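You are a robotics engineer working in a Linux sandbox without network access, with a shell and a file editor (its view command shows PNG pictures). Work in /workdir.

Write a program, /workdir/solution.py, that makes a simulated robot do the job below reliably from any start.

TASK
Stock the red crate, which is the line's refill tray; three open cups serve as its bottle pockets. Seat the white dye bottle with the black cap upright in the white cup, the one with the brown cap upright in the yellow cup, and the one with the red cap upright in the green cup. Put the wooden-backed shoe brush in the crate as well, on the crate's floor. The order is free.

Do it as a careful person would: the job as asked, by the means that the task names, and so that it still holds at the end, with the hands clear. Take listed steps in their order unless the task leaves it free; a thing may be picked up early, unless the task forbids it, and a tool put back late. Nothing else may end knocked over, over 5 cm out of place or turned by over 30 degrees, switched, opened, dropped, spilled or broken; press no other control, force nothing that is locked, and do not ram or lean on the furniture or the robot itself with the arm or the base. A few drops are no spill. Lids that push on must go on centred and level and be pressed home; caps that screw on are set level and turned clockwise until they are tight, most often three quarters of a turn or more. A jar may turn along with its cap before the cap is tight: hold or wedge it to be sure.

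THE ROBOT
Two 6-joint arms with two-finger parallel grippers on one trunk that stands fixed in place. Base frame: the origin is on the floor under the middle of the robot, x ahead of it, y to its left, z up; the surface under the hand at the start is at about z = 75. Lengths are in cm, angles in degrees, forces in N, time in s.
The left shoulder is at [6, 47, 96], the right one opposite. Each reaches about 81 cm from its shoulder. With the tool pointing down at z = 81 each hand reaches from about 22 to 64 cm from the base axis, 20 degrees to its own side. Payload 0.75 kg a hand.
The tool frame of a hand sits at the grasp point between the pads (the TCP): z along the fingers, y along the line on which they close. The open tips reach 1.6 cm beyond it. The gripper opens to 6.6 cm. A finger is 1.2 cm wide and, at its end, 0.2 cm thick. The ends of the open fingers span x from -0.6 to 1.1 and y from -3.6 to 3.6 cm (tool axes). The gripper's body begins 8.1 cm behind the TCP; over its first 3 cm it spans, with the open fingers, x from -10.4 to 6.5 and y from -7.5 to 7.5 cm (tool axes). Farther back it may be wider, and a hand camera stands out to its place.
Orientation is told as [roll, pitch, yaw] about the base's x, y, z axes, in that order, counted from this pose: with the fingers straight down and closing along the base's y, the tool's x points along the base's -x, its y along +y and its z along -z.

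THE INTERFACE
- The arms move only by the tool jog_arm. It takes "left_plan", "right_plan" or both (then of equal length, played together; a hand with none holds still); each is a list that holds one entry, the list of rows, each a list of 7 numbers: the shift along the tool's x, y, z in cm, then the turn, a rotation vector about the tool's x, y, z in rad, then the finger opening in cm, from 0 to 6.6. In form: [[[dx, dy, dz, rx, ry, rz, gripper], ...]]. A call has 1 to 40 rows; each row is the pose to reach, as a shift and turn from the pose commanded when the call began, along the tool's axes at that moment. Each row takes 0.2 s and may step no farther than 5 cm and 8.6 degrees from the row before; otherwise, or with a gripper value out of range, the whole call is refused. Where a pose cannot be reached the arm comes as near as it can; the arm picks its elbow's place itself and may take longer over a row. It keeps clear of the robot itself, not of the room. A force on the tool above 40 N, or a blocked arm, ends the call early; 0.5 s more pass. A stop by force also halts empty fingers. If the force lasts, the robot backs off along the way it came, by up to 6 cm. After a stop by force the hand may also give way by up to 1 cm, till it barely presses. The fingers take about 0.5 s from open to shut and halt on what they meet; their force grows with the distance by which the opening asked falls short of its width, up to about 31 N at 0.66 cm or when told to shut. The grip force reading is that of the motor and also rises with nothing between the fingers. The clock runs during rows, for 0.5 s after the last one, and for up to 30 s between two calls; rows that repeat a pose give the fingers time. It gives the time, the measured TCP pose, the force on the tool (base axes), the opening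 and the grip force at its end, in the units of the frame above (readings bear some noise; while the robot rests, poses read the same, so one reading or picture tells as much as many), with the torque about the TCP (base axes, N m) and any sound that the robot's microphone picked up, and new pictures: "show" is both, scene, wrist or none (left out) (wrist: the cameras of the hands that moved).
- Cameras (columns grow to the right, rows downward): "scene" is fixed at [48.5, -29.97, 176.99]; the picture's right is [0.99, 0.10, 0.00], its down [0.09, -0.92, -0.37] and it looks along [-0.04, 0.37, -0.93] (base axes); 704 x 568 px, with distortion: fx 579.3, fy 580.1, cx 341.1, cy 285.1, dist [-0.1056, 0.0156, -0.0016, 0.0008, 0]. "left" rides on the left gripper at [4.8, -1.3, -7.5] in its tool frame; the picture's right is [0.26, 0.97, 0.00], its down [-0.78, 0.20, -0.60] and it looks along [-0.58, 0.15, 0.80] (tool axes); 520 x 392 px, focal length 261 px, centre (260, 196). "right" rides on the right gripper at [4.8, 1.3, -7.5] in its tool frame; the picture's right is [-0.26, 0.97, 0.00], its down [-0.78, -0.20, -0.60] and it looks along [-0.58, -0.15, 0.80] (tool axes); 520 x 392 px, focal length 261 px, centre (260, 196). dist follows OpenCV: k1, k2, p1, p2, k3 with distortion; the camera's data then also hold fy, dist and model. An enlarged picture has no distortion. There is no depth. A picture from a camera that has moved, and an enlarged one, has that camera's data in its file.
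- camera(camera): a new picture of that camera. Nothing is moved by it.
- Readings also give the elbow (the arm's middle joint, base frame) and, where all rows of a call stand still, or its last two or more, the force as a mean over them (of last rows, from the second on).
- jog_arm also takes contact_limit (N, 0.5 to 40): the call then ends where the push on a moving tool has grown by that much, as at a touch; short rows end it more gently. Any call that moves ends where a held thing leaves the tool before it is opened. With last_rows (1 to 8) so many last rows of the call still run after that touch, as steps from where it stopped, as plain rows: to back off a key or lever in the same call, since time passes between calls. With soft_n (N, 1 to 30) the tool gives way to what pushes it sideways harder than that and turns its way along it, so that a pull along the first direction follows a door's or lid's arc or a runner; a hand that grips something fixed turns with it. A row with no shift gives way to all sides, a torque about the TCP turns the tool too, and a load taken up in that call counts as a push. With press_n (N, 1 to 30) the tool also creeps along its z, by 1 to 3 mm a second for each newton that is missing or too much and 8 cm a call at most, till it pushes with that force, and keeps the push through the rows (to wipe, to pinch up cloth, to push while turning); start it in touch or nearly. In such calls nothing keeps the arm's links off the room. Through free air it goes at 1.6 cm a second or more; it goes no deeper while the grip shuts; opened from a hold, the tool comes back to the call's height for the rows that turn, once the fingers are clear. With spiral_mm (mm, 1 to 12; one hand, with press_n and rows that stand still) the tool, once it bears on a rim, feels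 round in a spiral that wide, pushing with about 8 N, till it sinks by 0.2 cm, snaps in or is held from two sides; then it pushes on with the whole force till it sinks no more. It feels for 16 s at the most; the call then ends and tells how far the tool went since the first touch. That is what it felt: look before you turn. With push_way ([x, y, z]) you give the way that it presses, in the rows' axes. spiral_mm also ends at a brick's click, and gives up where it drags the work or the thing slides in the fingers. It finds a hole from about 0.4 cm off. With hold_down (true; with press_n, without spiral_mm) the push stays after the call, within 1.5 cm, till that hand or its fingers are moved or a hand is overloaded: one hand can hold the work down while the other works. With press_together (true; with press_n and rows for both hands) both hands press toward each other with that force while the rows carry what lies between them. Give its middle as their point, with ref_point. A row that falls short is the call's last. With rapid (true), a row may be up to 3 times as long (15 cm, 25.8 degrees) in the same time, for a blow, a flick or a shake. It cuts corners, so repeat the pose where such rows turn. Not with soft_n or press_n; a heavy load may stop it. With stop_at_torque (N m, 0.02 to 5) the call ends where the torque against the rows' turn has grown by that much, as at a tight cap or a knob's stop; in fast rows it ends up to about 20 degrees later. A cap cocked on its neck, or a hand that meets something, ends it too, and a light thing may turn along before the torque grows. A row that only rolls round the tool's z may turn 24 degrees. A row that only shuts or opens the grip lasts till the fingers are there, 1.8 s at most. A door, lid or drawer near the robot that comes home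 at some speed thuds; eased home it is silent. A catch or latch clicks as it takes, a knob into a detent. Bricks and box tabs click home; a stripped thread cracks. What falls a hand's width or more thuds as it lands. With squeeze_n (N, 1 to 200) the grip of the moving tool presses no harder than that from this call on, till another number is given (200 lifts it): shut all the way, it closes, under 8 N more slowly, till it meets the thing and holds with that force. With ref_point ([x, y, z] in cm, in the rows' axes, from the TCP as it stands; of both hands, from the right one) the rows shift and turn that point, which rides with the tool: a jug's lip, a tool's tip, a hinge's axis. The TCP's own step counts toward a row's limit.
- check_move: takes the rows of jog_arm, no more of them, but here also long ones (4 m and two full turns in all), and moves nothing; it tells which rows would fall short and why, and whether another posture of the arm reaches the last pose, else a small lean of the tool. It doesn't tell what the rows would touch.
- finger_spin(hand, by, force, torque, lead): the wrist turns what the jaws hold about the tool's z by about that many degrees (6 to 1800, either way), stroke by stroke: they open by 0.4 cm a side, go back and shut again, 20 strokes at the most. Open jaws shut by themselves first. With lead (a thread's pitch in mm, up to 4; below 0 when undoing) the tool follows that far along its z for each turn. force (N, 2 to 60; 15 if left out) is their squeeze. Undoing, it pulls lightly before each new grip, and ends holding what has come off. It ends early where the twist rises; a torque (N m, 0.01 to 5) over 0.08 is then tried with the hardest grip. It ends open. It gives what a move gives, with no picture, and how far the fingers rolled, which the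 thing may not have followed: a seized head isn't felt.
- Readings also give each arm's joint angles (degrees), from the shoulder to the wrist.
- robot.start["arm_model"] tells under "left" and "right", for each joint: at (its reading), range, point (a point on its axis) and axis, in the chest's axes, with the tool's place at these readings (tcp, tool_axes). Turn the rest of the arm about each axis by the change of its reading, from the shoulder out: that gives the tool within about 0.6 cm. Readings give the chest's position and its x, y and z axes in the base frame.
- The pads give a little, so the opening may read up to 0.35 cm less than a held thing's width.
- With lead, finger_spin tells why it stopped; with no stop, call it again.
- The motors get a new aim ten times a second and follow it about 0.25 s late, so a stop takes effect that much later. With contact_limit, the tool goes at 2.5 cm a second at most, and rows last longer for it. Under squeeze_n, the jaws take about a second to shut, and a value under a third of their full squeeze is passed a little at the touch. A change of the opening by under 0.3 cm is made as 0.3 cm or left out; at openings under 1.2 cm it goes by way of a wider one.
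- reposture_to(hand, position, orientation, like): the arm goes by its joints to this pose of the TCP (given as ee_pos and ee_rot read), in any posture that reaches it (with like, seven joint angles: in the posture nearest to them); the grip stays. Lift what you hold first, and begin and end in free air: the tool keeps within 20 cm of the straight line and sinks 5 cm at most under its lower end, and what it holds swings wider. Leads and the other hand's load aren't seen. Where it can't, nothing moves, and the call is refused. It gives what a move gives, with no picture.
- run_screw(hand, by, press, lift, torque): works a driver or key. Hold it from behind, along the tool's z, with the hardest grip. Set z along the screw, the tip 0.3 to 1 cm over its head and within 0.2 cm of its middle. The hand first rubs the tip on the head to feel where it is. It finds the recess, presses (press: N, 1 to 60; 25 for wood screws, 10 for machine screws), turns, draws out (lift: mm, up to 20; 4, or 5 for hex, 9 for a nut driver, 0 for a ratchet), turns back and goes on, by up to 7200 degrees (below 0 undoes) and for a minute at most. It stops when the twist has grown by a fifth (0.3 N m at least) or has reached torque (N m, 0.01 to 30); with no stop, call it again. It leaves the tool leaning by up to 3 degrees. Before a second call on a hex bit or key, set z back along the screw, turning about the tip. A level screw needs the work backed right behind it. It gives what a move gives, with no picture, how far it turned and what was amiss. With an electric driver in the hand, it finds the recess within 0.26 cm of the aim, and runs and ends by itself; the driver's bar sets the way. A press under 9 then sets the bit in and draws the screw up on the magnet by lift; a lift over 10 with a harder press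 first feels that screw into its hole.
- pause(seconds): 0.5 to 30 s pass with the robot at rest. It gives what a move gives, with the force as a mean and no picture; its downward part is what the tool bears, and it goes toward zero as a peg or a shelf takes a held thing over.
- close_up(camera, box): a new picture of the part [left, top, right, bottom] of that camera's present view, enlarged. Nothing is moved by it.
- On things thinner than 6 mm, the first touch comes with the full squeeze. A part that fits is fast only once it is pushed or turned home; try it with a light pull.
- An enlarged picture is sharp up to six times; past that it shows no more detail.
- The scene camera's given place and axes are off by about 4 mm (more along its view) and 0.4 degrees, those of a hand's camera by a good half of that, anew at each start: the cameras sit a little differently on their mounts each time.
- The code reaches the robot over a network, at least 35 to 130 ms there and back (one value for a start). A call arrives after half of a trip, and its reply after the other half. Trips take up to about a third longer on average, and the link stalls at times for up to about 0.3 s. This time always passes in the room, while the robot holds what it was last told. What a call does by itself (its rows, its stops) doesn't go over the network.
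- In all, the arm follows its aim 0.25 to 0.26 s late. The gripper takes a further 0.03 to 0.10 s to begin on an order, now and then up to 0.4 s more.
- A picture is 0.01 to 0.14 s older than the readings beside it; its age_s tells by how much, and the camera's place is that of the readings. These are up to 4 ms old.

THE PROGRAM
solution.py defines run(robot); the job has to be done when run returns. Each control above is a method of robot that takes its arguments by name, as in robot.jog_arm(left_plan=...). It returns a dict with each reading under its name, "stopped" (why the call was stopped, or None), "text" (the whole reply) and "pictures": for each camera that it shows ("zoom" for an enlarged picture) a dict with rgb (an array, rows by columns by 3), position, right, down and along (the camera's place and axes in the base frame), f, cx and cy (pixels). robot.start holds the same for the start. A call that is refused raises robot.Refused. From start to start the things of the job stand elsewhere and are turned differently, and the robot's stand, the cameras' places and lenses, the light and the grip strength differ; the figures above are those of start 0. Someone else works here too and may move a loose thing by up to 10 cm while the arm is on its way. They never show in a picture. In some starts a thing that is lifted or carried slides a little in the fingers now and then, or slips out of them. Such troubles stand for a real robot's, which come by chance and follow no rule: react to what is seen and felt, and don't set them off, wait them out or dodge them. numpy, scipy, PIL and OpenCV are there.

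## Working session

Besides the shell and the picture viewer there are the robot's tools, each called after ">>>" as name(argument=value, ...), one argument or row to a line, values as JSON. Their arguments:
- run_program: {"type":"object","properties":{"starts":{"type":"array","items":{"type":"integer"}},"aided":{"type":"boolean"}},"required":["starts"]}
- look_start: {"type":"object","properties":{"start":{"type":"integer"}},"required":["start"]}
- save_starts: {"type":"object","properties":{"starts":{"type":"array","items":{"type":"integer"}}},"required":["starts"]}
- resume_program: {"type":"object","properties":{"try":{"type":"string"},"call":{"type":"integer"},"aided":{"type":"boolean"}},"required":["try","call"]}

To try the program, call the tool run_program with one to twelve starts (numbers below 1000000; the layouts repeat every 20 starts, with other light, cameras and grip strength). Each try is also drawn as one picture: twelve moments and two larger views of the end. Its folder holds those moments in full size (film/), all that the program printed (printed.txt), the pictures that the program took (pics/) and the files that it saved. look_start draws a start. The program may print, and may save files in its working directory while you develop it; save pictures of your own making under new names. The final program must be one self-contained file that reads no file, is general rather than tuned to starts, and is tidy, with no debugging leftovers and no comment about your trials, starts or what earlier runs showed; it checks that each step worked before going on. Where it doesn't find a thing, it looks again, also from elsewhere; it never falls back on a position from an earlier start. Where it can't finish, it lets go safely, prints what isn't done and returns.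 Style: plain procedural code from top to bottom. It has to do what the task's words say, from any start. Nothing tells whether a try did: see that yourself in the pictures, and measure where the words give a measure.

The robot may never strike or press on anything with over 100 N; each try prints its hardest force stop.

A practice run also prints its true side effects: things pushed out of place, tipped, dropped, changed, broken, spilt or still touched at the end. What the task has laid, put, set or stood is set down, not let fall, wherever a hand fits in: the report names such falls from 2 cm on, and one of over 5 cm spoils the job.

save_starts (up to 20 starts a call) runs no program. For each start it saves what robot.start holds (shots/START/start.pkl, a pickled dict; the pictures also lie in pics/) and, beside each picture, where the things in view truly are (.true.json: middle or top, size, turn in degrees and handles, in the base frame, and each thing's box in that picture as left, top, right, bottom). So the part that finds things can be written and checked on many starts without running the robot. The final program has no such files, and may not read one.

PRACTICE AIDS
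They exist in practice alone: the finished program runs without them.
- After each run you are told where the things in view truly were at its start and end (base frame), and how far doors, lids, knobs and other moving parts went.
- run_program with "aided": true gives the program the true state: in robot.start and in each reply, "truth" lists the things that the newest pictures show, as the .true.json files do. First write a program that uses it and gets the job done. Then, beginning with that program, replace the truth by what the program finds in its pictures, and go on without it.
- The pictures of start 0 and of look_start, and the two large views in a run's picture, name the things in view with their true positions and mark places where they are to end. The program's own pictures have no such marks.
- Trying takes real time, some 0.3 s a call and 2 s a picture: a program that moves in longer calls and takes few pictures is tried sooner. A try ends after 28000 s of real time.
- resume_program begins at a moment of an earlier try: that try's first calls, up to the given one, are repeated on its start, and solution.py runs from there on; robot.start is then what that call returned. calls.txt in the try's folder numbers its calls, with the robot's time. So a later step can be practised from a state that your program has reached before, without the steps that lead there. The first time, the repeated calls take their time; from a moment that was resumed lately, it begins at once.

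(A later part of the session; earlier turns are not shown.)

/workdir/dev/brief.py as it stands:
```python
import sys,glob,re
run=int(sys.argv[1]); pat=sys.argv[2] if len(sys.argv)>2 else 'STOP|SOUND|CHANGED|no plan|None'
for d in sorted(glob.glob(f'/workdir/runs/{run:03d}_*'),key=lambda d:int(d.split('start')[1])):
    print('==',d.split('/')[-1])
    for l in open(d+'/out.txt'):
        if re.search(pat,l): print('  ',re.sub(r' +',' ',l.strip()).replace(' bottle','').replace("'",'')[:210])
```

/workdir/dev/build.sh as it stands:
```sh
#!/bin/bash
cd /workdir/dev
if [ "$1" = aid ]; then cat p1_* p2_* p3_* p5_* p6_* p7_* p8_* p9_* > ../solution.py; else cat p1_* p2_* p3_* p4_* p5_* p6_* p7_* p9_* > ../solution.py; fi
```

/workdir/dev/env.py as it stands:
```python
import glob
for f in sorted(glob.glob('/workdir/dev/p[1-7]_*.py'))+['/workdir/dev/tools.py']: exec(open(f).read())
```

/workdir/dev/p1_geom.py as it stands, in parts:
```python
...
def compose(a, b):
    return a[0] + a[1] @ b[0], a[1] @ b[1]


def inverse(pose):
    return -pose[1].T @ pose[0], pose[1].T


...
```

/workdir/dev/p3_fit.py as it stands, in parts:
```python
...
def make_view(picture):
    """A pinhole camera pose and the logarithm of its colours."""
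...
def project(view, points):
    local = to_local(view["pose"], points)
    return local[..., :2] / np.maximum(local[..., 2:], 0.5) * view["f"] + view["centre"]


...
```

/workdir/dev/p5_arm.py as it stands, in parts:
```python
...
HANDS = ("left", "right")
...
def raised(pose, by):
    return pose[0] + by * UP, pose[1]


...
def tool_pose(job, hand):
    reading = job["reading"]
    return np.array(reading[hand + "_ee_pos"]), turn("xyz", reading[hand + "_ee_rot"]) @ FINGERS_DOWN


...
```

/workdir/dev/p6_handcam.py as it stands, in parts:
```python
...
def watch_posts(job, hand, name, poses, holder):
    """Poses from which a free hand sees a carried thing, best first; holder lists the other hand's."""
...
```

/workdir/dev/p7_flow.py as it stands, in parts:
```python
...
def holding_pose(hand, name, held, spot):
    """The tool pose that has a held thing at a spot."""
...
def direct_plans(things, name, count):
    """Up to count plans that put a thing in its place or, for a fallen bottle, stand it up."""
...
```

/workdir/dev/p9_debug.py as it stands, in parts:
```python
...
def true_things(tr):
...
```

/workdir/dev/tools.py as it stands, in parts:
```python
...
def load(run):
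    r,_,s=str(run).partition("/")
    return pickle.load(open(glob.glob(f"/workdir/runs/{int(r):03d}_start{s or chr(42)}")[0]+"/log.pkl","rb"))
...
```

```bash
cd /workdir && dev/build.sh && python3 -c "import ast;ast.parse(open('solution.py').read())" && wc -l solution.py
```

```text
1321 solution.py
```

>>> run_program(
  starts=[13,7,0,9],
  aided=true,
)

```text
start 13: the program ran to its end; ended at 296 s after 167 calls; force stops 1, the hardest at 40 N; side effects: none; picture: runs/013_start13/film.png
truly, at the start (base frame, cm): black dye bottle middle [41.0, 41.0, 82.4], turned -90.0 degrees; mix cup top [55.0, 26.0, 75.8], turned -90.0 degrees; brown dye bottle middle [54.0, 41.0, 82.4], turned -90.0 degrees; mixed cup top [55.0, 15.0, 75.8], turned -90.0 degrees; red dye bottle middle [38.0, -11.0, 82.4], turned -90.0 degrees; dirty cup top [55.0, 4.0, 75.8], turned -90.0 degrees; shoe brush middle [55.0, -12.0, 76.9], turned 0.0 degrees; reject crate middle [49.0, 15.0, 80.0], turned -90.0 degrees; red dye bottle cap middle [38.0, -11.0, 89.2], turned -90.0 degrees; black dye bottle cap middle [41.0, 41.0, 89.2], turned -90.0 degrees; brown dye bottle cap middle [54.0, 41.0, 89.2], turned -90.0 degrees; used glue cup middle [55.0, 4.0, 79.4], turned -90.0 degrees; batch cup middle [55.0, 15.0, 79.9], turned -90.0 degrees; mixing cup middle [55.0, 26.0, 79.9], turned -90.0 degrees
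truly, at the end (base frame, cm): black dye bottle middle [41.0, 41.0, 82.4], turned -90.0 degrees; mix cup top [55.0, 26.0, 75.8], turned -90.0 degrees; brown dye bottle middle [55.6, 15.1, 83.2], turned -119.0 degrees; red dye bottle middle [55.4, 3.4, 83.2], turned -92.0 degrees; shoe brush middle [30.8, 4.2, 76.9], turned 87.0 degrees; reject crate middle [49.0, 15.0, 80.0], turned -90.0 degrees; black dye bottle cap middle [41.0, 41.0, 89.2], turned -90.0 degrees; outsole middle [45.3, -38.0, 78.6], turned -86.0 degrees
Not done: the brush is not in the crate.
Not done: the black bottle is not in the white cup.

start 7: the program ran to its end; ended at 223 s after 129 calls; force stops 0; side effects: none; picture: runs/013_start7/film.png
truly, at the start (base frame, cm): black dye bottle middle [41.0, 21.0, 82.4], turned -90.0 degrees; mix cup top [55.0, 6.0, 75.8], turned -90.0 degrees; brown dye bottle middle [54.0, 21.0, 82.4], turned -90.0 degrees; mixed cup top [55.0, -5.0, 75.8], turned -90.0 degrees; red dye bottle middle [38.0, -31.0, 82.4], turned -90.0 degrees; dirty cup top [55.0, -16.0, 75.8], turned -90.0 degrees; shoe brush middle [55.0, -32.0, 76.9], turned 0.0 degrees; reject crate middle [49.0, -5.0, 80.0], turned -90.0 degrees; black dye bottle cap middle [41.0, 21.0, 89.2], turned -90.0 degrees; red dye bottle cap middle [38.0, -31.0, 89.2], turned -90.0 degrees; brown dye bottle cap middle [54.0, 21.0, 89.2], turned -90.0 degrees; mixing cup middle [55.0, 6.0, 79.9], turned -90.0 degrees; batch cup middle [55.0, -5.0, 79.9], turned -90.0 degrees; used glue cup middle [55.0, -16.0, 79.4], turned -90.0 degrees
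truly, at the end (base frame, cm): black dye bottle middle [55.5, 6.3, 83.2], turned -96.0 degrees; brown dye bottle middle [55.3, -4.6, 83.2], turned -110.0 degrees; red dye bottle middle [55.1, -16.0, 83.2], turned -80.0 degrees; shoe brush middle [44.1, -11.3, 77.3], turned 90.0 degrees; reject crate middle [49.0, -5.0, 80.0], turned -90.0 degrees; outsole middle [45.4, -58.0, 78.6], turned -86.0 degrees; outsole middle [45.4, -57.0, 77.3], turned -90.0 degrees; pattern board middle [51.0, -61.0, 75.8], turned -88.0 degrees
Done: the three bottles stand in their cups and the brush lies in the crate.

start 0: the program ran to its end; ended at 604 s after 353 calls; force stops 0; side effects: none; picture: runs/013_start0/film.png
truly, at the start (base frame, cm): black dye bottle middle [46.0, 31.0, 82.4], turned -90.0 degrees; mix cup top [60.0, 16.0, 75.8], turned -90.0 degrees; brown dye bottle middle [59.0, 31.0, 82.4], turned -90.0 degrees; mixed cup top [60.0, 5.0, 75.8], turned -90.0 degrees; red dye bottle middle [43.0, -21.0, 82.4], turned -90.0 degrees; dirty cup top [60.0, -6.0, 75.8], turned -90.0 degrees; shoe brush middle [60.0, -22.0, 76.9], turned 0.0 degrees; reject crate middle [54.0, 5.0, 80.0], turned -90.0 degrees; red dye bottle cap middle [43.0, -21.0, 89.2], turned -90.0 degrees; black dye bottle cap middle [46.0, 31.0, 89.2], turned -90.0 degrees; used glue cup middle [60.0, -6.0, 79.4], turned -90.0 degrees; batch cup middle [60.0, 5.0, 79.9], turned -90.0 degrees; brown dye bottle cap middle [59.0, 31.0, 89.2], turned -90.0 degrees
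truly, at the end (base frame, cm): black dye bottle middle [60.2, 16.1, 83.2], turned -101.0 degrees; brown dye bottle middle [60.2, 5.2, 83.2], turned -114.0 degrees; red dye bottle middle [60.5, -6.1, 83.2], turned -114.0 degrees; shoe brush middle [48.6, -3.2, 77.3], turned 89.0 degrees; reject crate middle [54.0, 5.0, 80.0], turned -90.0 degrees; outsole middle [50.4, -48.0, 78.6], turned -86.0 degrees; outsole middle [50.4, -47.0, 77.3], turned -90.0 degrees
Done: the three bottles stand in their cups and the brush lies in the crate.

start 9: the program ran to its end; ended at 976 s after 499 calls; force stops 1, the hardest at 40 N; side effects: shoe brush was let fall 4 cm into its place; picture: runs/013_start9/film.png
truly, at the start (base frame, cm): black dye bottle middle [36.0, 41.0, 82.4], turned -90.0 degrees; mix cup top [50.0, 26.0, 75.8], turned -90.0 degrees; brown dye bottle middle [49.0, 41.0, 82.4], turned -90.0 degrees; mixed cup top [50.0, 15.0, 75.8], turned -90.0 degrees; red dye bottle middle [33.0, -11.0, 82.4], turned -90.0 degrees; dirty cup top [50.0, 4.0, 75.8], turned -90.0 degrees; shoe brush middle [50.0, -12.0, 76.9], turned 0.0 degrees; reject crate middle [44.0, 15.0, 80.0], turned -90.0 degrees; red dye bottle cap middle [33.0, -11.0, 89.2], turned -90.0 degrees; black dye bottle cap middle [36.0, 41.0, 89.2], turned -90.0 degrees; brown dye bottle cap middle [49.0, 41.0, 89.2], turned -90.0 degrees; used glue cup middle [50.0, 4.0, 79.4], turned -90.0 degrees; batch cup middle [50.0, 15.0, 79.9], turned -90.0 degrees; mixing cup middle [50.0, 26.0, 79.9], turned -90.0 degrees; outsole middle [40.3, -38.0, 78.6], turned -86.0 degrees; outsole middle [40.3, -37.0, 77.3], turned -90.0 degrees
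truly, at the end (base frame, cm): black dye bottle middle [50.6, 25.9, 83.2], turned -104.0 degrees; brown dye bottle middle [50.3, 14.9, 83.2], turned -117.0 degrees; mixed cup top [50.0, 15.0, 75.8], turned -90.0 degrees; red dye bottle middle [50.1, 3.8, 83.2], turned -100.0 degrees; shoe brush middle [47.3, -9.9, 77.6], turned -2.0 degrees; reject crate middle [44.0, 15.0, 80.0], turned -90.0 degrees; outsole middle [40.3, -38.0, 78.6], turned -86.0 degrees; outsole middle [40.3, -37.0, 77.3], turned -90.0 degrees; pattern board middle [46.0, -41.0, 75.8], turned -88.0 degrees; outsole middle [52.3, -40.9, 78.6], turned -79.0 degrees
Not done: the brush is not in the crate and can't be found.
```

```bash
cd /workdir && python3 dev/brief.py 13 'STOP|SOUND|no plan|None|DISTURBED|MISSING|plan |let go|width' | cut -c1-190 | head -150
```

```text
== 013_start0
   3 12s plan brush back -1.84 right [ 26.06 56.57 78.6 -0. -0. -26.32] (array([49.44, -2.82, 75.4 ]), 90)
   16 34s width 5.13
   17 37s STOP stopped in row 11 (right hand): the held thing left the tool; the commanded pose is now the measured one
   22 52s plan brush back -1.75 right [ 27.12 53.88 78.6 -0. -0. -26.09] (array([49.44, -2.82, 75.4 ]), 90)
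   33 73s width 5.13
   64 101s let go brush [ 57.46 -22.37 75. ]
   74 130s plan brush back -1.44 right [ 26.35 55.5 78.6 -10.86 -5.13 -24.97] (array([49.45, -0.82, 75.4 ]), 90)
   84 151s width 5.13
   85 153s STOP stopped in row 6 (right hand): the held thing left the tool; the commanded pose is now the measured one
   90 168s plan black cap -0.5 left [-21.09 42.96 89.97 -30. 0. 0. ] (array([60.59, 16.21, 75.8 ]), -1)
   103 186s width 2.64
   118 212s plan brown cap 1.0 left [-16.28 55.21 89.82 -45. 0. 0. ] (array([60.46, 4.97, 75.8 ]), 0)
   131 231s width 2.61
   148 260s plan red cap 1.0 right [ 34.91 44.71 89.82 -45. -0. -0. ] (array([60.43, -5.89, 75.8 ]), -1)
   163 283s width 2.61
   164 286s STOP stopped in row 7 (right hand): the held thing left the tool; the commanded pose is now the measured one
   164 286s SOUND heard thud
   169 299s plan red hinge -0.14 right [ 49.27 32.3 78.74 0. 0. -44.21] None
   178 316s width 2.7
   181 324s let go red [ 33.6 -12. 75. ]
   189 342s plan red cap 4.22 right [ 51.89 44.16 89.63 -60. 0. 0. ] (array([60.45, -5.9 , 75.8 ]), -2)
   201 362s width 2.64
   216 389s plan brush back -1.5 right [ 26.39 54.89 78.6 -10.84 -5.19 -25.28] (array([49.47, -0.82, 75.4 ]), 90)
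   229 412s width 5.13
   260 439s let go brush [ 57.17 -22.58 75. ]
   270 468s plan brush back -1.36 right [ 27.23 53.5 78.6 0. -0. -27.29] (array([49.45, -2.82, 75.4 ]), 90)
   281 489s width 5.16
   312 518s let go brush [ 57.08 -22.52 75. ]
   322 548s plan brush back -1.34 right [ 27.08 53.65 78.6 -10.61 -5.63 -27.65] (array([48.46, -2.82, 75.4 ]), 90)
   334 569s width 5.13
== 013_start7
   3 13s plan brush back -3.09 right [ 17.29 51.16 78.6 0. 0. -17.04] (array([ 43.77, -11.12, 75.4 ]), 90)
   16 38s width 5.13
   35 74s plan black cap 0.0 left [-36.87 42.88 89.93 -35. 0. 0. ] (array([54.74, 6.08, 75.8 ]), 0)
   50 97s width 2.66
   69 127s plan brown cap 1.52 left [-28.6 53.57 89.76 -50. 0. 0. ] (array([54.6, -5. , 75.8]), 0)
   82 146s width 2.69
   99 176s plan red cap -0.5 right [ 26.78 35.37 89.97 -30. -0. -0. ] (array([ 54.86, -15.8 , 75.8 ]), 0)
   112 195s width 2.68
== 013_start9
   3 10s plan brush back -1.56 right [ 40.8 52.86 78.6 -4.54 -3.92 -40.73] (array([38.58, 6.39, 75.4 ]), 90)
   16 32s width 5.11
   17 36s STOP stopped in row 11 (right hand): the held thing left the tool; the commanded pose is now the measured one
   23 50s MISSING [brush]
   25 55s MISSING [brush]
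   27 58s MISSING [brush]
   30 64s MISSING [brush]
   33 68s plan brush back -1.77 right [ 39.57 48.43 78.6 -4.91 -3.46 -35.09] (array([38.57, 6.41, 75.4 ]), 90)
   46 98s MISSING [brush]
   48 103s MISSING [brush]
   50 105s MISSING [brush]
   54 115s plan brush back -1.3 right [ 37.64 49.24 78.6 -10. -6.66 -33.34] (array([38.58, 8.86, 75.4 ]), 90)
   68 137s STOP stopped in row 2 (right hand): the force on the tool passed its limit at 40 N (the readings are from after the
   73 151s MISSING [brush]
   75 157s MISSING [brush]
   77 159s MISSING [brush]
   81 169s plan black cap -0.5 left [-12.17 29.79 89.97 -30. -0. -0. ] (array([49.53, 25.62, 75.8 ]), 0)
   85 178s DISTURBED brush 0.49 [-1.48 -2.08 -0. ]
   88 187s plan black cap -0.5 left [-12.17 29.79 89.97 -30. -0. -0. ] (array([49.53, 25.62, 75.8 ]), 0)
   99 203s width 2.61
   116 230s plan brown cap -0.5 left [ -8.55 42.6 89.97 -30. 0. 0. ] (array([49.56, 14.55, 75.8 ]), -1)
   120 240s DISTURBED brush 0.57 [-0.32 2.58 -0. ]
   123 249s plan brown cap -0.5 left [ -8.55 42.6 89.97 -30. 0. 0. ] (array([49.56, 14.54, 75.8 ]), -1)
   127 259s DISTURBED brush 0.57 [-0.3 2.58 0. ]
   130 267s plan brown cap 1.0 left [ -8.55 42.4 89.82 -45. 0. 0. ] (array([49.55, 14.52, 75.8 ]), -1)
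   142 284s width 2.61
   160 314s MISSING [brush]
   162 319s MISSING [brush]
   164 322s MISSING [brush]
   168 331s plan red cap 2.6 right [ 53.4 43.77 89.88 -40. 0. 0. ] (array([49.47, 3.65, 75.8 ]), 0)
   172 341s DISTURBED brush 0.5 [-1.07 -2.11 -0. ]
   176 351s MISSING [brush]
   178 356s MISSING [brush]
   180 359s MISSING [brush]
   184 368s plan red cap 2.6 right [ 53.4 43.77 89.88 -40. 0. 0. ] (array([49.47, 3.65, 75.8 ]), 0)
   188 378s DISTURBED brush 0.5 [-1.46 -2.05 -0. ]
   192 388s plan red cap 4.1 right [ 53.4 43.6 89.69 -55. 0. 0. ] (array([49.48, 3.65, 75.8 ]), 0)
   204 407s width 2.65
   205 409s STOP stopped in row 6 (right hand): the held thing left the tool; the commanded pose is now the measured one
   211 422s plan brush back -1.58 right [ 32.51 51.89 78.6 -0. -0. -29.19] (array([38.59, 6.44, 75.4 ]), -90)
   224 446s width 3.71
   229 462s plan brush back -1.31 right [ 34.82 55.14 78.6 0. 0. -32.19] (array([38.59, 6.44, 75.4 ]), -90)
   242 484s width 3.74
   248 498s plan brush back -1.31 right [ 35.26 55.43 78.6 0. 0. -33.67] (array([38.59, 6.44, 75.4 ]), -90)
   262 530s MISSING [brush]
   264 536s MISSING [brush]
   266 538s MISSING [brush]
   270 548s plan red cap 4.22 right [ 53.87 42.49 89.69 -55. 0. 0. ] (array([49.48, 3.65, 75.8 ]), 0)
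   283 565s width 2.61
   299 591s MISSING [brush]
   301 596s MISSING [brush]
   303 599s MISSING [brush]
   307 608s plan brush back -0.77 right [ 37.22 53.8 78.6 -14.69 -10.51 -34.82] (array([37.59, 6.44, 75.4 ]), 90)
   318 628s width 3.74
   324 644s MISSING [brush]
   326 649s MISSING [brush]
   328 652s MISSING [brush]
   332 661s plan brush back -0.78 right [ 36.83 54.18 78.6 -14.87 -10.26 -33.87] (array([37.59, 6.44, 75.4 ]), 90)
   343 682s width 3.74
   349 697s MISSING [brush]
   351 702s MISSING [brush]
   353 704s MISSING [brush]
   357 714s plan brush back -1.29 right [ 41.3 50.52 78.6 -9.38 -7.52 -38.4 ] (array([37.58, 6.44, 75.39]), 90)
   375 738s width 3.78
   381 753s MISSING [brush]
   383 759s MISSING [brush]
   385 761s MISSING [brush]
   389 771s plan brush back -1.11 right [ 41.96 50.73 78.6 -4.51 -3.96 -41.18] (array([37.59, 6.43, 75.4 ]), 90)
   406 794s width 3.82
   412 809s MISSING [brush]
   414 815s MISSING [brush]
   416 817s MISSING [brush]
   420 827s plan brush back -0.8 right [ 39.58 54.36 78.6 -9.19 -7.75 -39.81] (array([38.59, 7.43, 75.4 ]), 80)
   433 849s width 3.74
   439 865s MISSING [brush]
   441 870s MISSING [brush]
   443 873s MISSING [brush]
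   447 882s plan brush back -0.8 right [ 40.05 54.7 78.6 -9.11 -7.84 -40.39] (array([38.59, 7.43, 75.4 ]), 80)
   459 904s width 3.71
   465 920s MISSING [brush]
   467 926s MISSING [brush]
   469 928s MISSING [brush]
   472 934s MISSING [brush]
   477 939s MISSING [brush]
   479 944s MISSING [brush]
   481 947s MISSING [brush]
   484 953s MISSING [brush]
   489 957s MISSING [brush]
   491 963s MISSING [brush]
   493 966s MISSING [brush]
   496 971s MISSING [brush]
== 013_start13
   3 12s plan brush back -0.07 right [ 38.21 56.37 78.6 -4.72 -3.71 -38.14] (array([43.29, 6.73, 75.4 ]), 90)
   16 36s width 5.12
   47 67s let go brush [ 55.3 -12.14 75. ]
   48 69s STOP stopped in row 4 (right hand): the force on the tool passed its limit at 40 N (the readings are from after the
   48 69s let go brush [28.8 0. 75. ]
   57 94s plan brush back 2.77 left [-63.92 53.11 78.6 -0. -0. -27.89] (array([44.28, 8.74, 75.4 ]), -90)
   69 130s no plan brush [31.22 4.03 75. ] [-0. 0. 1.]
   69 130s plan black cap -0.5 left [ -9.82 35.32 89.97 -30. -0. -0. ] (array([55.3, 26. , 75.8]), 0)
   70 130s no plan brush [31.22 4.03 75. ] [-0. 0. 1.]
   70 130s plan black cap -0.5 left [ -9.82 35.32 89.97 -30. -0. -0. ] (array([55.3 , 26.01, 75.8 ]), 0)
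   71 130s no plan brush [31.22 4.02 75. ] [0. 0. 1.]
   71 130s plan black cap 1.0 left [ -9.83 35.12 89.82 -45. -0. -0. ] (array([55.3, 26. , 75.8]), 0)
   72 130s no plan brush [31.22 4.02 75. ] [-0. 0. 1.]
   72 130s plan brown cap -0.5 left [ -7.16 48.19 89.97 -30. 0. 0. ] (array([55.23, 14.82, 75.8 ]), 0)
   85 159s width 2.63
   102 187s no plan brush [31.22 4.02 75. ] [-0. 0. 1.]
   102 187s plan red cap 2.28 right [ 48.09 47.55 89.76 -50. -0. -0. ] (array([55.27, 4.05, 75.8 ]), 0)
```

```bash
cd /workdir && sed -n 1,62p runs/013_start13/out.txt | sed 's/  */ /g' | cut -c1-200; echo; grep -n -E '^(3[4-9]|[45][0-9]|6[0-9]) ' runs/013_start0/out.txt | sed 's/  */ /g' | cut -c1-200 | head -30
```

```text
0 0s travel left [ 24.13 55.45 110. ] (0, 0)
1 6s travel right [ 24.13 -55.45 110. ] (0, 0)
3 12s found crate 0.88 | off [ 0.28 -0.26 -0. ] ax [ 0. -0.]
3 12s found white cup 0.93 | off [0.29 0. 0. ] ax [ 0. -0.]
3 12s found yellow cup 0.86 | off [ 0.24 -0.19 -0. ] ax [0. 0.]
3 12s found green cup 0.76 | off [0.28 0.05 0. ] ax [-0. 0.]
3 12s found red bottle 0.98 stands | off [ 0.25 -0.07 0. ] ax [-0. -0.]
3 12s found brown bottle 0.91 stands | off [ 0.28 -0.07 0. ] ax [-0. -0.]
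3 12s found black bottle 0.91 stands | off [ 0.27 -0.11 0. ] ax [-0. 0.]
3 12s found brush 1.0 | off [ 0.3 -0.14 0. ] ax [-0. -0.]
3 12s plan brush back -0.07 right [ 38.21 56.37 78.6 -4.72 -3.71 -38.14] (array([43.29, 6.73, 75.4 ]), 90)
3 12s travel left [ 26.72 11.73 108.51] (0, 0)
5 23s register {'crate': 0.76, 'white cup': 0.81, 'yellow cup': 0.93, 'green cup': 0.91} v0
5 23s travel right [ 49.56 -12.14 99. ] (0, 0)
9 31s take brush 3.0 match 1.0 error [-0.08 -0.38 7.99] | off [ 0.91 -0.12 -0.01] ax [-1.6 -2.1] v1
11 32s take brush 0.2 match 1.0 error [-0.04 0.21 2.65] | off [0.75 0.14 0.04] ax [-1.4 -2.7] v2
13 34s take brush 0 match 0.97 error [0.15 0.01 0.36] | off [0.65 0.24 0.08] ax [-1.3 -2.6] v3
15 35s take brush 0 match 0.97 error [ 0.12 -0.04 0.01] | off [0.64 0.25 0.09] ax [-1.3 -2.6] v4
16 36s width 5.12
18 39s lifted brush match 0.89 w 5.12 slid [-0.09 -0.04 -0.2 ] tilt 4 | off [0.59 0.13 0.11] ax [-3.6 -1.6] v5
18 39s travel right [43.22 1.85 93.03] (0, 0)
20 46s put brush [0.93] error [ -0.43 0.49 -14.92] askew 9.7 w 5.12 | off [ 0.33 0.44 -0.08] ax [ 7.8 -5.7] v6
22 47s put brush [0.78] error [ -0.38 -0.7 -13.31] askew 11.1 w 5.12 | off [0.28 0.52 0.01] ax [ 8.7 -6.8] v7
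24 49s put brush [0.83] error [ -0.15 -0.46 -11.9 ] askew 9.5 w 5.12 | off [0.24 0.49 0. ] ax [ 7.8 -5.3] v8
26 50s put brush [0.85] error [ -0.24 -0.46 -11.57] askew 9.3 w 5.12 | off [ 0.33 0.49 -0.03] ax [ 7.6 -5.3] v9
28 52s put brush [0.86] error [ -0.48 -0.32 -11.13] askew 9.4 w 5.12 | off [ 0.37 0.55 -0.07] ax [ 7.3 -5.9] v10
30 53s put brush [0.87] error [ -0.38 -0.41 -10.97] askew 9.7 w 5.12 | off [ 0.37 0.54 -0.13] ax [ 7.6 -5.9] v11
32 55s put brush [0.84] error [ -0.28 -0.47 -10.98] askew 9.7 w 5.12 | off [ 0.37 0.5 -0.12] ax [ 7.8 -5.8] v12
34 56s put brush [0.87] error [ -0.28 -0.43 -11.14] askew 9.6 w 5.12 | off [ 0.47 0.56 -0.16] ax [ 7.5 -5.9] v13
36 58s put brush [0.86] error [ -0.33 -0.5 -11.28] askew 9.8 w 5.12 | off [ 0.52 0.62 -0.22] ax [ 7.8 -5.9] v14
38 60s put brush [0.86] error [ -0.33 -0.49 -11.3 ] askew 9.8 w 5.12 | off [ 0.52 0.52 -0.2 ] ax [ 7.7 -6. ] v15
40 61s put brush [0.84] error [ -0.31 -0.43 -10.91] askew 9.6 w 5.12 | off [ 0.51 0.56 -0.19] ax [ 7.7 -5.7] v16
42 62s put brush [0.87] error [ -0.28 -0.37 -10.97] askew 9.2 w 5.12 | off [ 0.47 0.6 -0.23] ax [ 7.4 -5.4] v17
44 64s put brush [0.86] error [ -0.35 -0.47 -10.83] askew 9.8 w 5.12 | off [ 0.54 0.6 -0.17] ax [ 7.8 -5.8] v18
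46 66s put brush [0.88] error [ -0.36 -0.46 -10.8 ] askew 9.8 w 5.12 | off [ 0.55 0.59 -0.2 ] ax [ 7.8 -5.9] v19
47 67s let go brush [ 55.3 -12.14 75. ]
48 69s STOP stopped in row 4 (right hand): the force on the tool passed its limit at 40 N (the readings are from after the
48 69s let go brush [28.8 0. 75. ]
48 69s travel right [28.69 -4.87 93.03] (6, 4)
50 76s set down brush 5.0 [0.2 0.69 5.58]
51 78s set down brush 1.5 [-0.08 0.1 1.34]
52 79s set down brush -0.8 [ 0.05 0.17 -0.24]
54 83s travel right [ 24.13 -55.45 110. ] (0, 0)
55 88s travel left [ 24.13 55.45 110. ] (0, 0)
57 94s found crate 0.92 | off [ 0.27 -0.26 -0. ] ax [ 0. -0.]
57 94s found white cup 0.95 | off [0.29 0. 0. ] ax [ 0. -0.]
57 94s found yellow cup 0.87 | off [ 0.27 -0.2 -0. ] ax [ 0. -0.]
57 94s found green cup 0.75 | off [0.28 0.05 0. ] ax [-0. 0.]
57 94s found red bottle 0.98 stands | off [ 0.25 -0.07 0. ] ax [-0. -0.]
57 94s found black bottle 0.91 stands | off [ 0.27 -0.11 0. ] ax [-0. 0.]
57 94s found brown bottle 0.9 stands | off [ 0.28 -0.06 0. ] ax [-0. -0.]
57 94s found brush 0.69 | off [ 0.45 -0.2 -0. ] ax [-0. -0.]
57 94s plan brush back 2.77 left [-63.92 53.11 78.6 -0. -0. -27.89] (array([44.28, 8.74, 75.4 ]), -90)
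57 94s travel right [ 44.82 -12.24 105.09] (0, 0)
59 106s register {'crate': 0.89, 'white cup': 0.9, 'yellow cup': 0.88, 'green cup': 0.9} v20
59 106s travel left [29.35 -0.7 99. ] (0, 0)
63 114s take brush 3.0 match 1.0 error [-0.06 -0.95 8.38] | off [-0.15 -0.43 -0.67] ax [-1.1 0.1] v21
65 116s take brush 0.2 match 0.04 error [-0.48 -0.74 2.13] | off [-2.68 -5.54 0.09] ax [-1.7 0.1] v22
66 119s travel left [ 24.13 55.45 110. ] (0, 0)
67 124s travel right [ 24.13 -55.45 110. ] (0, 0)
69 130s found crate 0.86 | off [ 0.27 -0.25 -0. ] ax [-0. -0.]
69 130s found white cup 0.95 | off [ 0.3 -0. 0. ] ax [-0. -0.]

39:35 76s lifted brush match 0.97 w 5.13 slid [-0.1 0.22 -0.16] tilt 2 | off [ 0.15 0.03 -0.22] ax [-0.1 2.4] v9
40:35 76s travel right [49.6 -6.39 93.23] (0, 0)
41:37 82s put brush [0.79] error [ -0.65 -0.69 -15.07] askew 10.3 w 5.13 | off [ 0.39 0.67 -0.03] ax [ 6. -8.3] v10
42:39 84s put brush [0.9] error [ -0.39 -0.6 -12.7 ] askew 9.3 w 5.13 | off [0.24 0.78 0.1 ] ax [ 4.2 -8.1] v11
43:41 85s put brush [0.89] error [ -0.28 -0.31 -11.78] askew 7.9 w 5.13 | off [0.22 0.79 0.18] ax [ 4.7 -6.3] v12
44:43 87s put brush [0.79] error [ -0.21 -0.25 -10.99] askew 7.5 w 5.13 | off [0.15 0.82 0.19] ax [ 4.7 -5.8] v13
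45:45 88s put brush [0.82] error [ -0.41 -0.41 -10.84] askew 7.8 w 5.13 | off [0.16 0.79 0.14] ax [ 5.3 -5.7] v14
46:47 89s put brush [0.82] error [ -0.33 -0.27 -10.39] askew 7.3 w 5.13 | off [0.17 0.75 0.19] ax [ 5. -5.4] v15
47:49 90s put brush [0.8] error [ -0.24 -0.19 -10.5 ] askew 7.2 w 5.13 | off [0.18 0.77 0.2 ] ax [ 4.8 -5.3] v16
48:51 92s put brush [0.82] error [ -0.33 -0.25 -10.65] askew 7.4 w 5.13 | off [0.18 0.83 0.15] ax [ 5. -5.4] v17
49:53 93s put brush [0.83] error [ -0.35 -0.26 -10.67] askew 7.4 w 5.13 | off [0.19 0.74 0.17] ax [ 5. -5.4] v18
50:55 94s put brush [0.83] error [ -0.31 -0.25 -10.78] askew 7.3 w 5.13 | off [0.16 0.83 0.18] ax [ 4.9 -5.3] v19
51:57 96s put brush [0.83] error [ -0.36 -0.27 -10.47] askew 7.5 w 5.13 | off [0.21 0.75 0.17] ax [ 5.1 -5.5] v20
52:59 97s put brush [0.82] error [ -0.2 -0.21 -10.39] askew 7.1 w 5.13 | off [0.15 0.79 0.19] ax [ 4.8 -5.2] v21
53:61 98s put brush [0.82] error [ -0.26 -0.36 -10.75] askew 7.4 w 5.13 | off [0.2 0.84 0.25] ax [ 5.1 -5.3] v22
54:63 99s put brush [0.83] error [ -0.27 -0.36 -10.87] askew 7.4 w 5.13 | off [0.12 0.84 0.27] ax [ 5. -5.4] v23
55:64 101s let go brush [ 57.46 -22.37 75. ]
56:65 102s travel right [ 53.9 -22.61 93.23] (0, 0)
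57:67 111s set down brush 5.0 [ 0.17 -0. 7.23]
58:68 113s set down brush 1.5 [-0.07 0.01 1.67]
59:69 114s set down brush -0.8 [ 0.22 0.1 -0.17]
```

View /workdir/runs/013_start9/film.png

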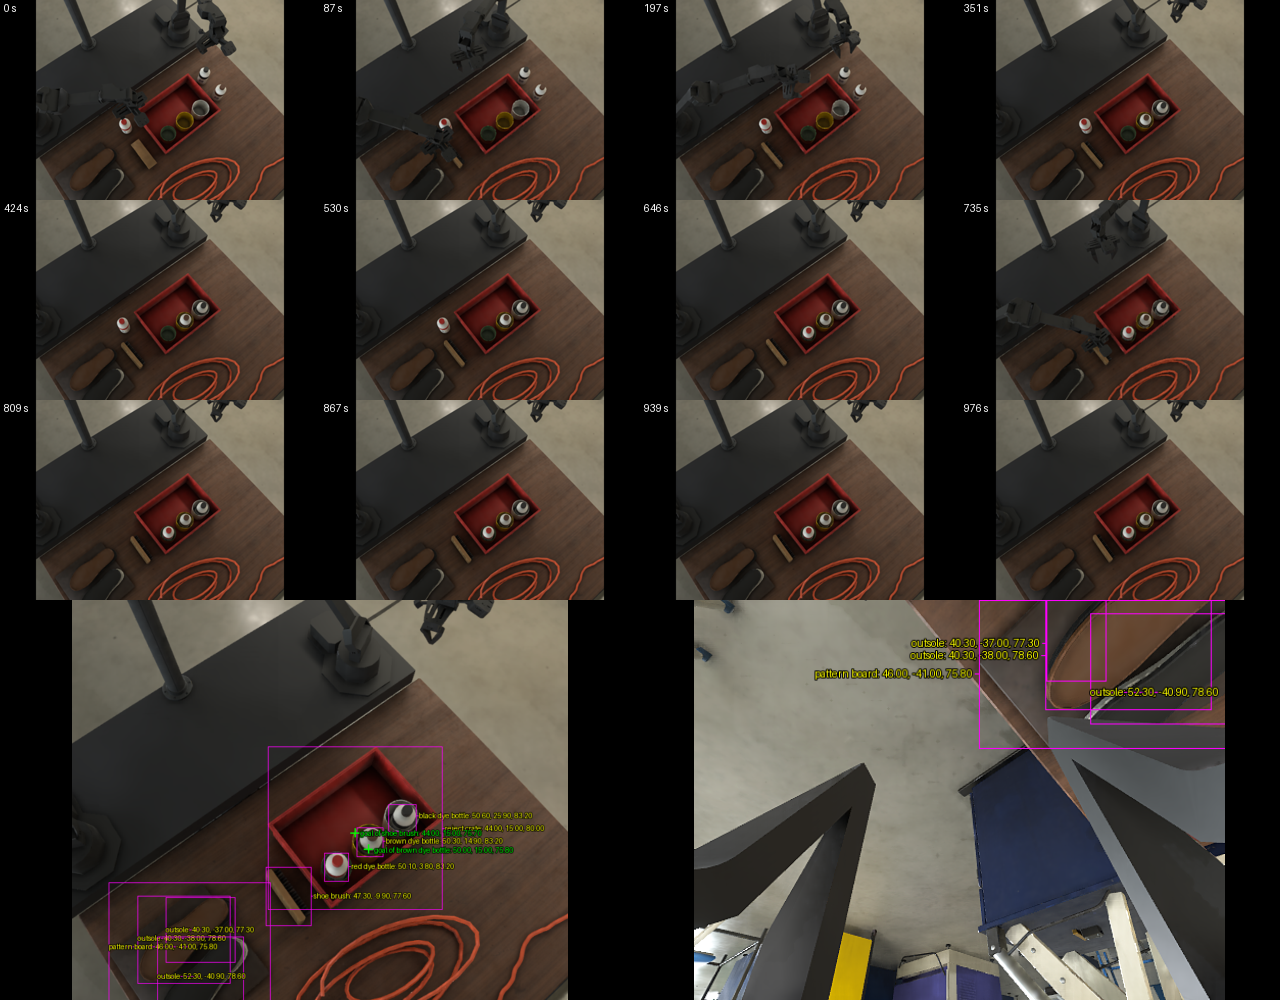

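```bash
cd /workdir && cat > /tmp/a.py <<'EOF'
exec(open('dev/env.py').read())
D=load('13/13')
for k in (43,45,47,48,49):
    c=D['calls'][k]; r=c[2]
    print(k,c[0],np.array(c[1]['right_plan'][0])[[0,-1]] if 'right_plan' in c[1] else '', len(c[1].get('right_plan',[[]])[0]))
    print('   ',r['right_ee_pos'],r['right_ee_rot'],r['right_contact_force'],r['right_joint angles'],r['stopped'])
for i in range(20):
    s=pickle.load(open(f'shots/{i}/start.pkl','rb')); p=s['pictures']['scene']; print(np.round(p['position']),round(p['f']),end='; ')
T=true_things(D['calls'][69][2]['truth']); T={**true_things(D['calls'][3][2]['truth']),**T}
st=D['calls'][0][2]; job={'reading':st,'things':T}
views = {hand: make_view(st["pictures"][hand]) for hand in HANDS}
job["mount"] = {hand: compose(inverse(tool_pose(job, hand)), views[hand]["pose"]) for hand in HANDS}; job['lens']=views['left']
plan=direct_plans(T,'black bottle',1)[0]
name, hand, tool, spot = plan["name"], plan["hand"], plan["tool"], plan["spot"]
down = holding_pose(hand, name, compose(inverse(tool), job["things"][name]), spot)
poses = [raised(spot, height) for height in (12, 3)]
print(); print(len(watch_posts(job,'right',name,poses,[raised(down, 12), raised(down, 3)])), spot[0])
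EOF
python3 /tmp/a.py; grep -A3 "plan black" runs/010_start13/out.txt | cut -c1-200
```

```text
43 jog_arm [[-0.03 -0.02 -0.06  0.   -0.   -0.    0.  ]
 [-0.08 -0.05 -0.17  0.   -0.   -0.    0.  ]] 4
    [42.97, 2.41, 89.12] [-3.6, -10.5, 89.3] [12.9, 17.2, 2.9] [52.1, 55.2, 0.0, 33.9, 3.4, 80.4, -37.2] None
45 jog_arm [[-0.01 -0.01 -0.12  0.   -0.   -0.    0.  ]
 [-0.04 -0.03 -0.35  0.   -0.   -0.    0.  ]] 4
    [42.97, 2.4, 89.11] [-3.6, -10.5, 89.3] [1.0, 0.7, -1.4] [52.1, 55.2, 0.0, 33.9, 3.4, 80.4, -37.2] None
47 jog_arm [[-0.02 -0.01 -0.12 -0.   -0.   -0.    0.  ]
 [-0.05 -0.02 -0.37  0.   -0.   -0.    0.  ]] 4
    [42.92, 2.34, 89.37] [-3.6, -10.3, 89.7] [-9.1, -11.1, -6.1] [52.1, 55.2, 0.0, 33.4, 3.4, 81.1, -37.6] None
48 jog_arm [[-0.26 -0.1  -1.31  0.01 -0.01 -0.    0.  ]
 [-0.77 -0.3  -3.93  0.03 -0.04 -0.    0.  ]] 4
    [42.83, 2.32, 92.2] [-4.8, -12.0, 90.0] [3.4, 5.0, 2.0] [52.1, 52.0, 0.0, 34.4, 3.6, 81.2, -37.6] stopped in row 4 (right hand): the force on the tool passed its limit at 40 N (the readings are from after the stop); the commanded pose is now the measured one
49 jog_arm [[ 0.83  1.18 -0.92 -0.    0.01  0.    0.  ]
 [ 6.86 13.9  -3.48 -0.08  0.12  0.01  0.  ]] 16
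    [28.72, -5.3, 93.44] [-0.3, -5.1, 89.3] [-8.9, -17.0, -3.5] [60.5, 22.5, 0.0, 83.1, 2.3, 69.8, -29.5] None
[ 48. -30. 177.] 579; [ 38. -31. 212.] 701; [ 73. -18. 208.] 701; [ 58. -16. 178.] 578; [ 36. -29. 178.] 559; [ 40.  14. 183.] 497; [ 52.  11. 184.] 522; [ 37. -33. 180.] 556; [ 59. -46. 209.] 664; [ 68. -19. 208.] 701; [ 53.  -4. 217.] 701; [ 38. -22. 180.] 565; [ 41. -18. 181.] 524; [ 54. -16. 176.] 550; [ 42.  -7. 180.] 552; [ 51. -32. 210.] 701; [ 68.  -9. 178.] 593; [ 34. -28. 178.] 592; [ 55.  -2. 217.] 701; [ 33. -16. 182.] 528; 
2 [55.  26.  75.8]
35 66s plan black bottle 0.0 left [ -9.73  35.04  89.97 -30.     0.     0.  ] [55.  25.9 75.8] 0
35 66s travel right [ 37.2    7.34 109.19] (0, 0)
37 72s register {'crate': 0.91, 'white cup': 0.84, 'yellow cup': 0.95, 'green cup': 0.94} v10
37 72s travel left [37.08 41.67 99.  ] (0, 0)
```

```bash
cd /workdir && cat > /tmp/a.py <<'EOF'
exec(open('dev/env.py').read())
rows=[]
for run in ['13/0','13/7','13/9','13/13','10/0','10/7','10/13']:
    D=load(run)
    for c in D['calls']:
        if c[0]=='jog_arm':
            h='left' if 'left_plan' in c[1] else 'right'; r=c[2]
            rows.append((r[h+'_joint angles'][3],np.linalg.norm(r[h+'_contact_force'])))
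rows=np.array(rows)
for lo,hi in ((30,36),(36,40),(40,45),(45,55),(55,70),(70,180)):
    m=(rows[:,0]>=lo)&(rows[:,0]<hi); print(lo,hi,m.sum(),np.percentile(rows[m,1],[50,90,100]).round(0))
D=load('13/9'); ims=[]
for k,c in enumerate(D['calls']):
    if c[0]=='camera' and c[1]['camera']=='scene' and k in range(20,24):
        print(k,[t for t in c[2]['truth'] if 'brush' in t['name']])
        v=make_view(c[2]['pictures']['scene']); u=project(v,np.array([47,-10,78.])).astype(int)
        im=cv2.resize(v['rgb'][u[1]-65:u[1]+65,u[0]-86:u[0]+86,::-1],(520,392),interpolation=cv2.INTER_CUBIC)
ims.append(im)
ks=[k for k,c in enumerate(D['calls']) if c[0]=='camera' and c[1]['camera']=='right' and 36<k<50]
print(ks)
for k in ks[:2]: ims.append(D['calls'][k][2]['pictures']['right']['rgb'][:,:,::-1])
cv2.imwrite('my/v.png',np.hstack([np.clip(i,0,255).astype(np.uint8) for i in ims]))
EOF
python3 /tmp/a.py; grep -h "put .*bottle" runs/013_start*/out.txt | awk '{print $6,$7}' | tr -d '[],' | sort -k2 -n | head -8; sed -n '/^16 /,/^23 /p' runs/013_start9/out.txt | cut -c1-160
```

```text
30 36 88 [20. 34. 39.]
36 40 11 [30. 33. 35.]
40 45 20 [13. 34. 38.]
45 55 65 [ 9. 32. 35.]
55 70 131 [ 9. 24. 28.]
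70 180 556 [11. 17. 36.]
22 [{'name': 'shoe brush', 'centre': [46.5, -16.5, 77.6], 'size': [16.0, 5.2, 3.8], 'yaw': 3.0, 'tilt': 81, 'foot_top_z': [74.7, 80.4]}]
23 [{'name': 'shoe brush', 'centre': [46.5, -16.5, 77.6], 'size': [16.0, 5.2, 3.8], 'yaw': 3.0, 'tilt': 81, 'foot_top_z': [74.7, 80.4]}]
[39, 41]
0.94 0.43
0.97 0.45
0.98 0.48
1.0 0.48
0.93 0.49
0.96 0.51
0.94 0.53
0.95 0.54
16 32s width 5.11
17 36s STOP stopped in row 11 (right hand): the held thing left the tool; the commanded pose is now the measured one
19 39s travel right [ 24.13 -55.45 110.  ] (0, 0)
20 44s travel left [ 24.13  55.45 110.  ] (0, 0)
22 50s found crate 0.85 | off [-0.42 -0.6  -0.  ] ax [-0.  0.]
22 50s found white cup 0.97 | off [-0.47 -0.38  0.  ] ax [0. 0.]
22 50s found yellow cup 0.99 | off [-0.46 -0.48 -0.  ] ax [0. 0.]
22 50s found green cup 0.66 | off [-0.52 -0.34  0.  ] ax [ 0. -0.]
22 50s found red bottle 1.0 stands | off [-0.54 -0.37 -0.  ] ax [-0.  0.]
22 50s found black bottle 0.91 stands | off [-0.42 -0.38 -0.  ] ax [0. 0.]
22 50s found brown bottle 0.91 stands | off [-0.41 -0.4  -0.  ] ax [0. 0.]
22 50s found brush 0.43 | off [-0.92 -0.11 -0.7 ] ax [-56.5  -3. ]
23 50s found brush 0.43 | off [-0.92 -0.11 -0.7 ] ax [-56.5  -3. ]
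```

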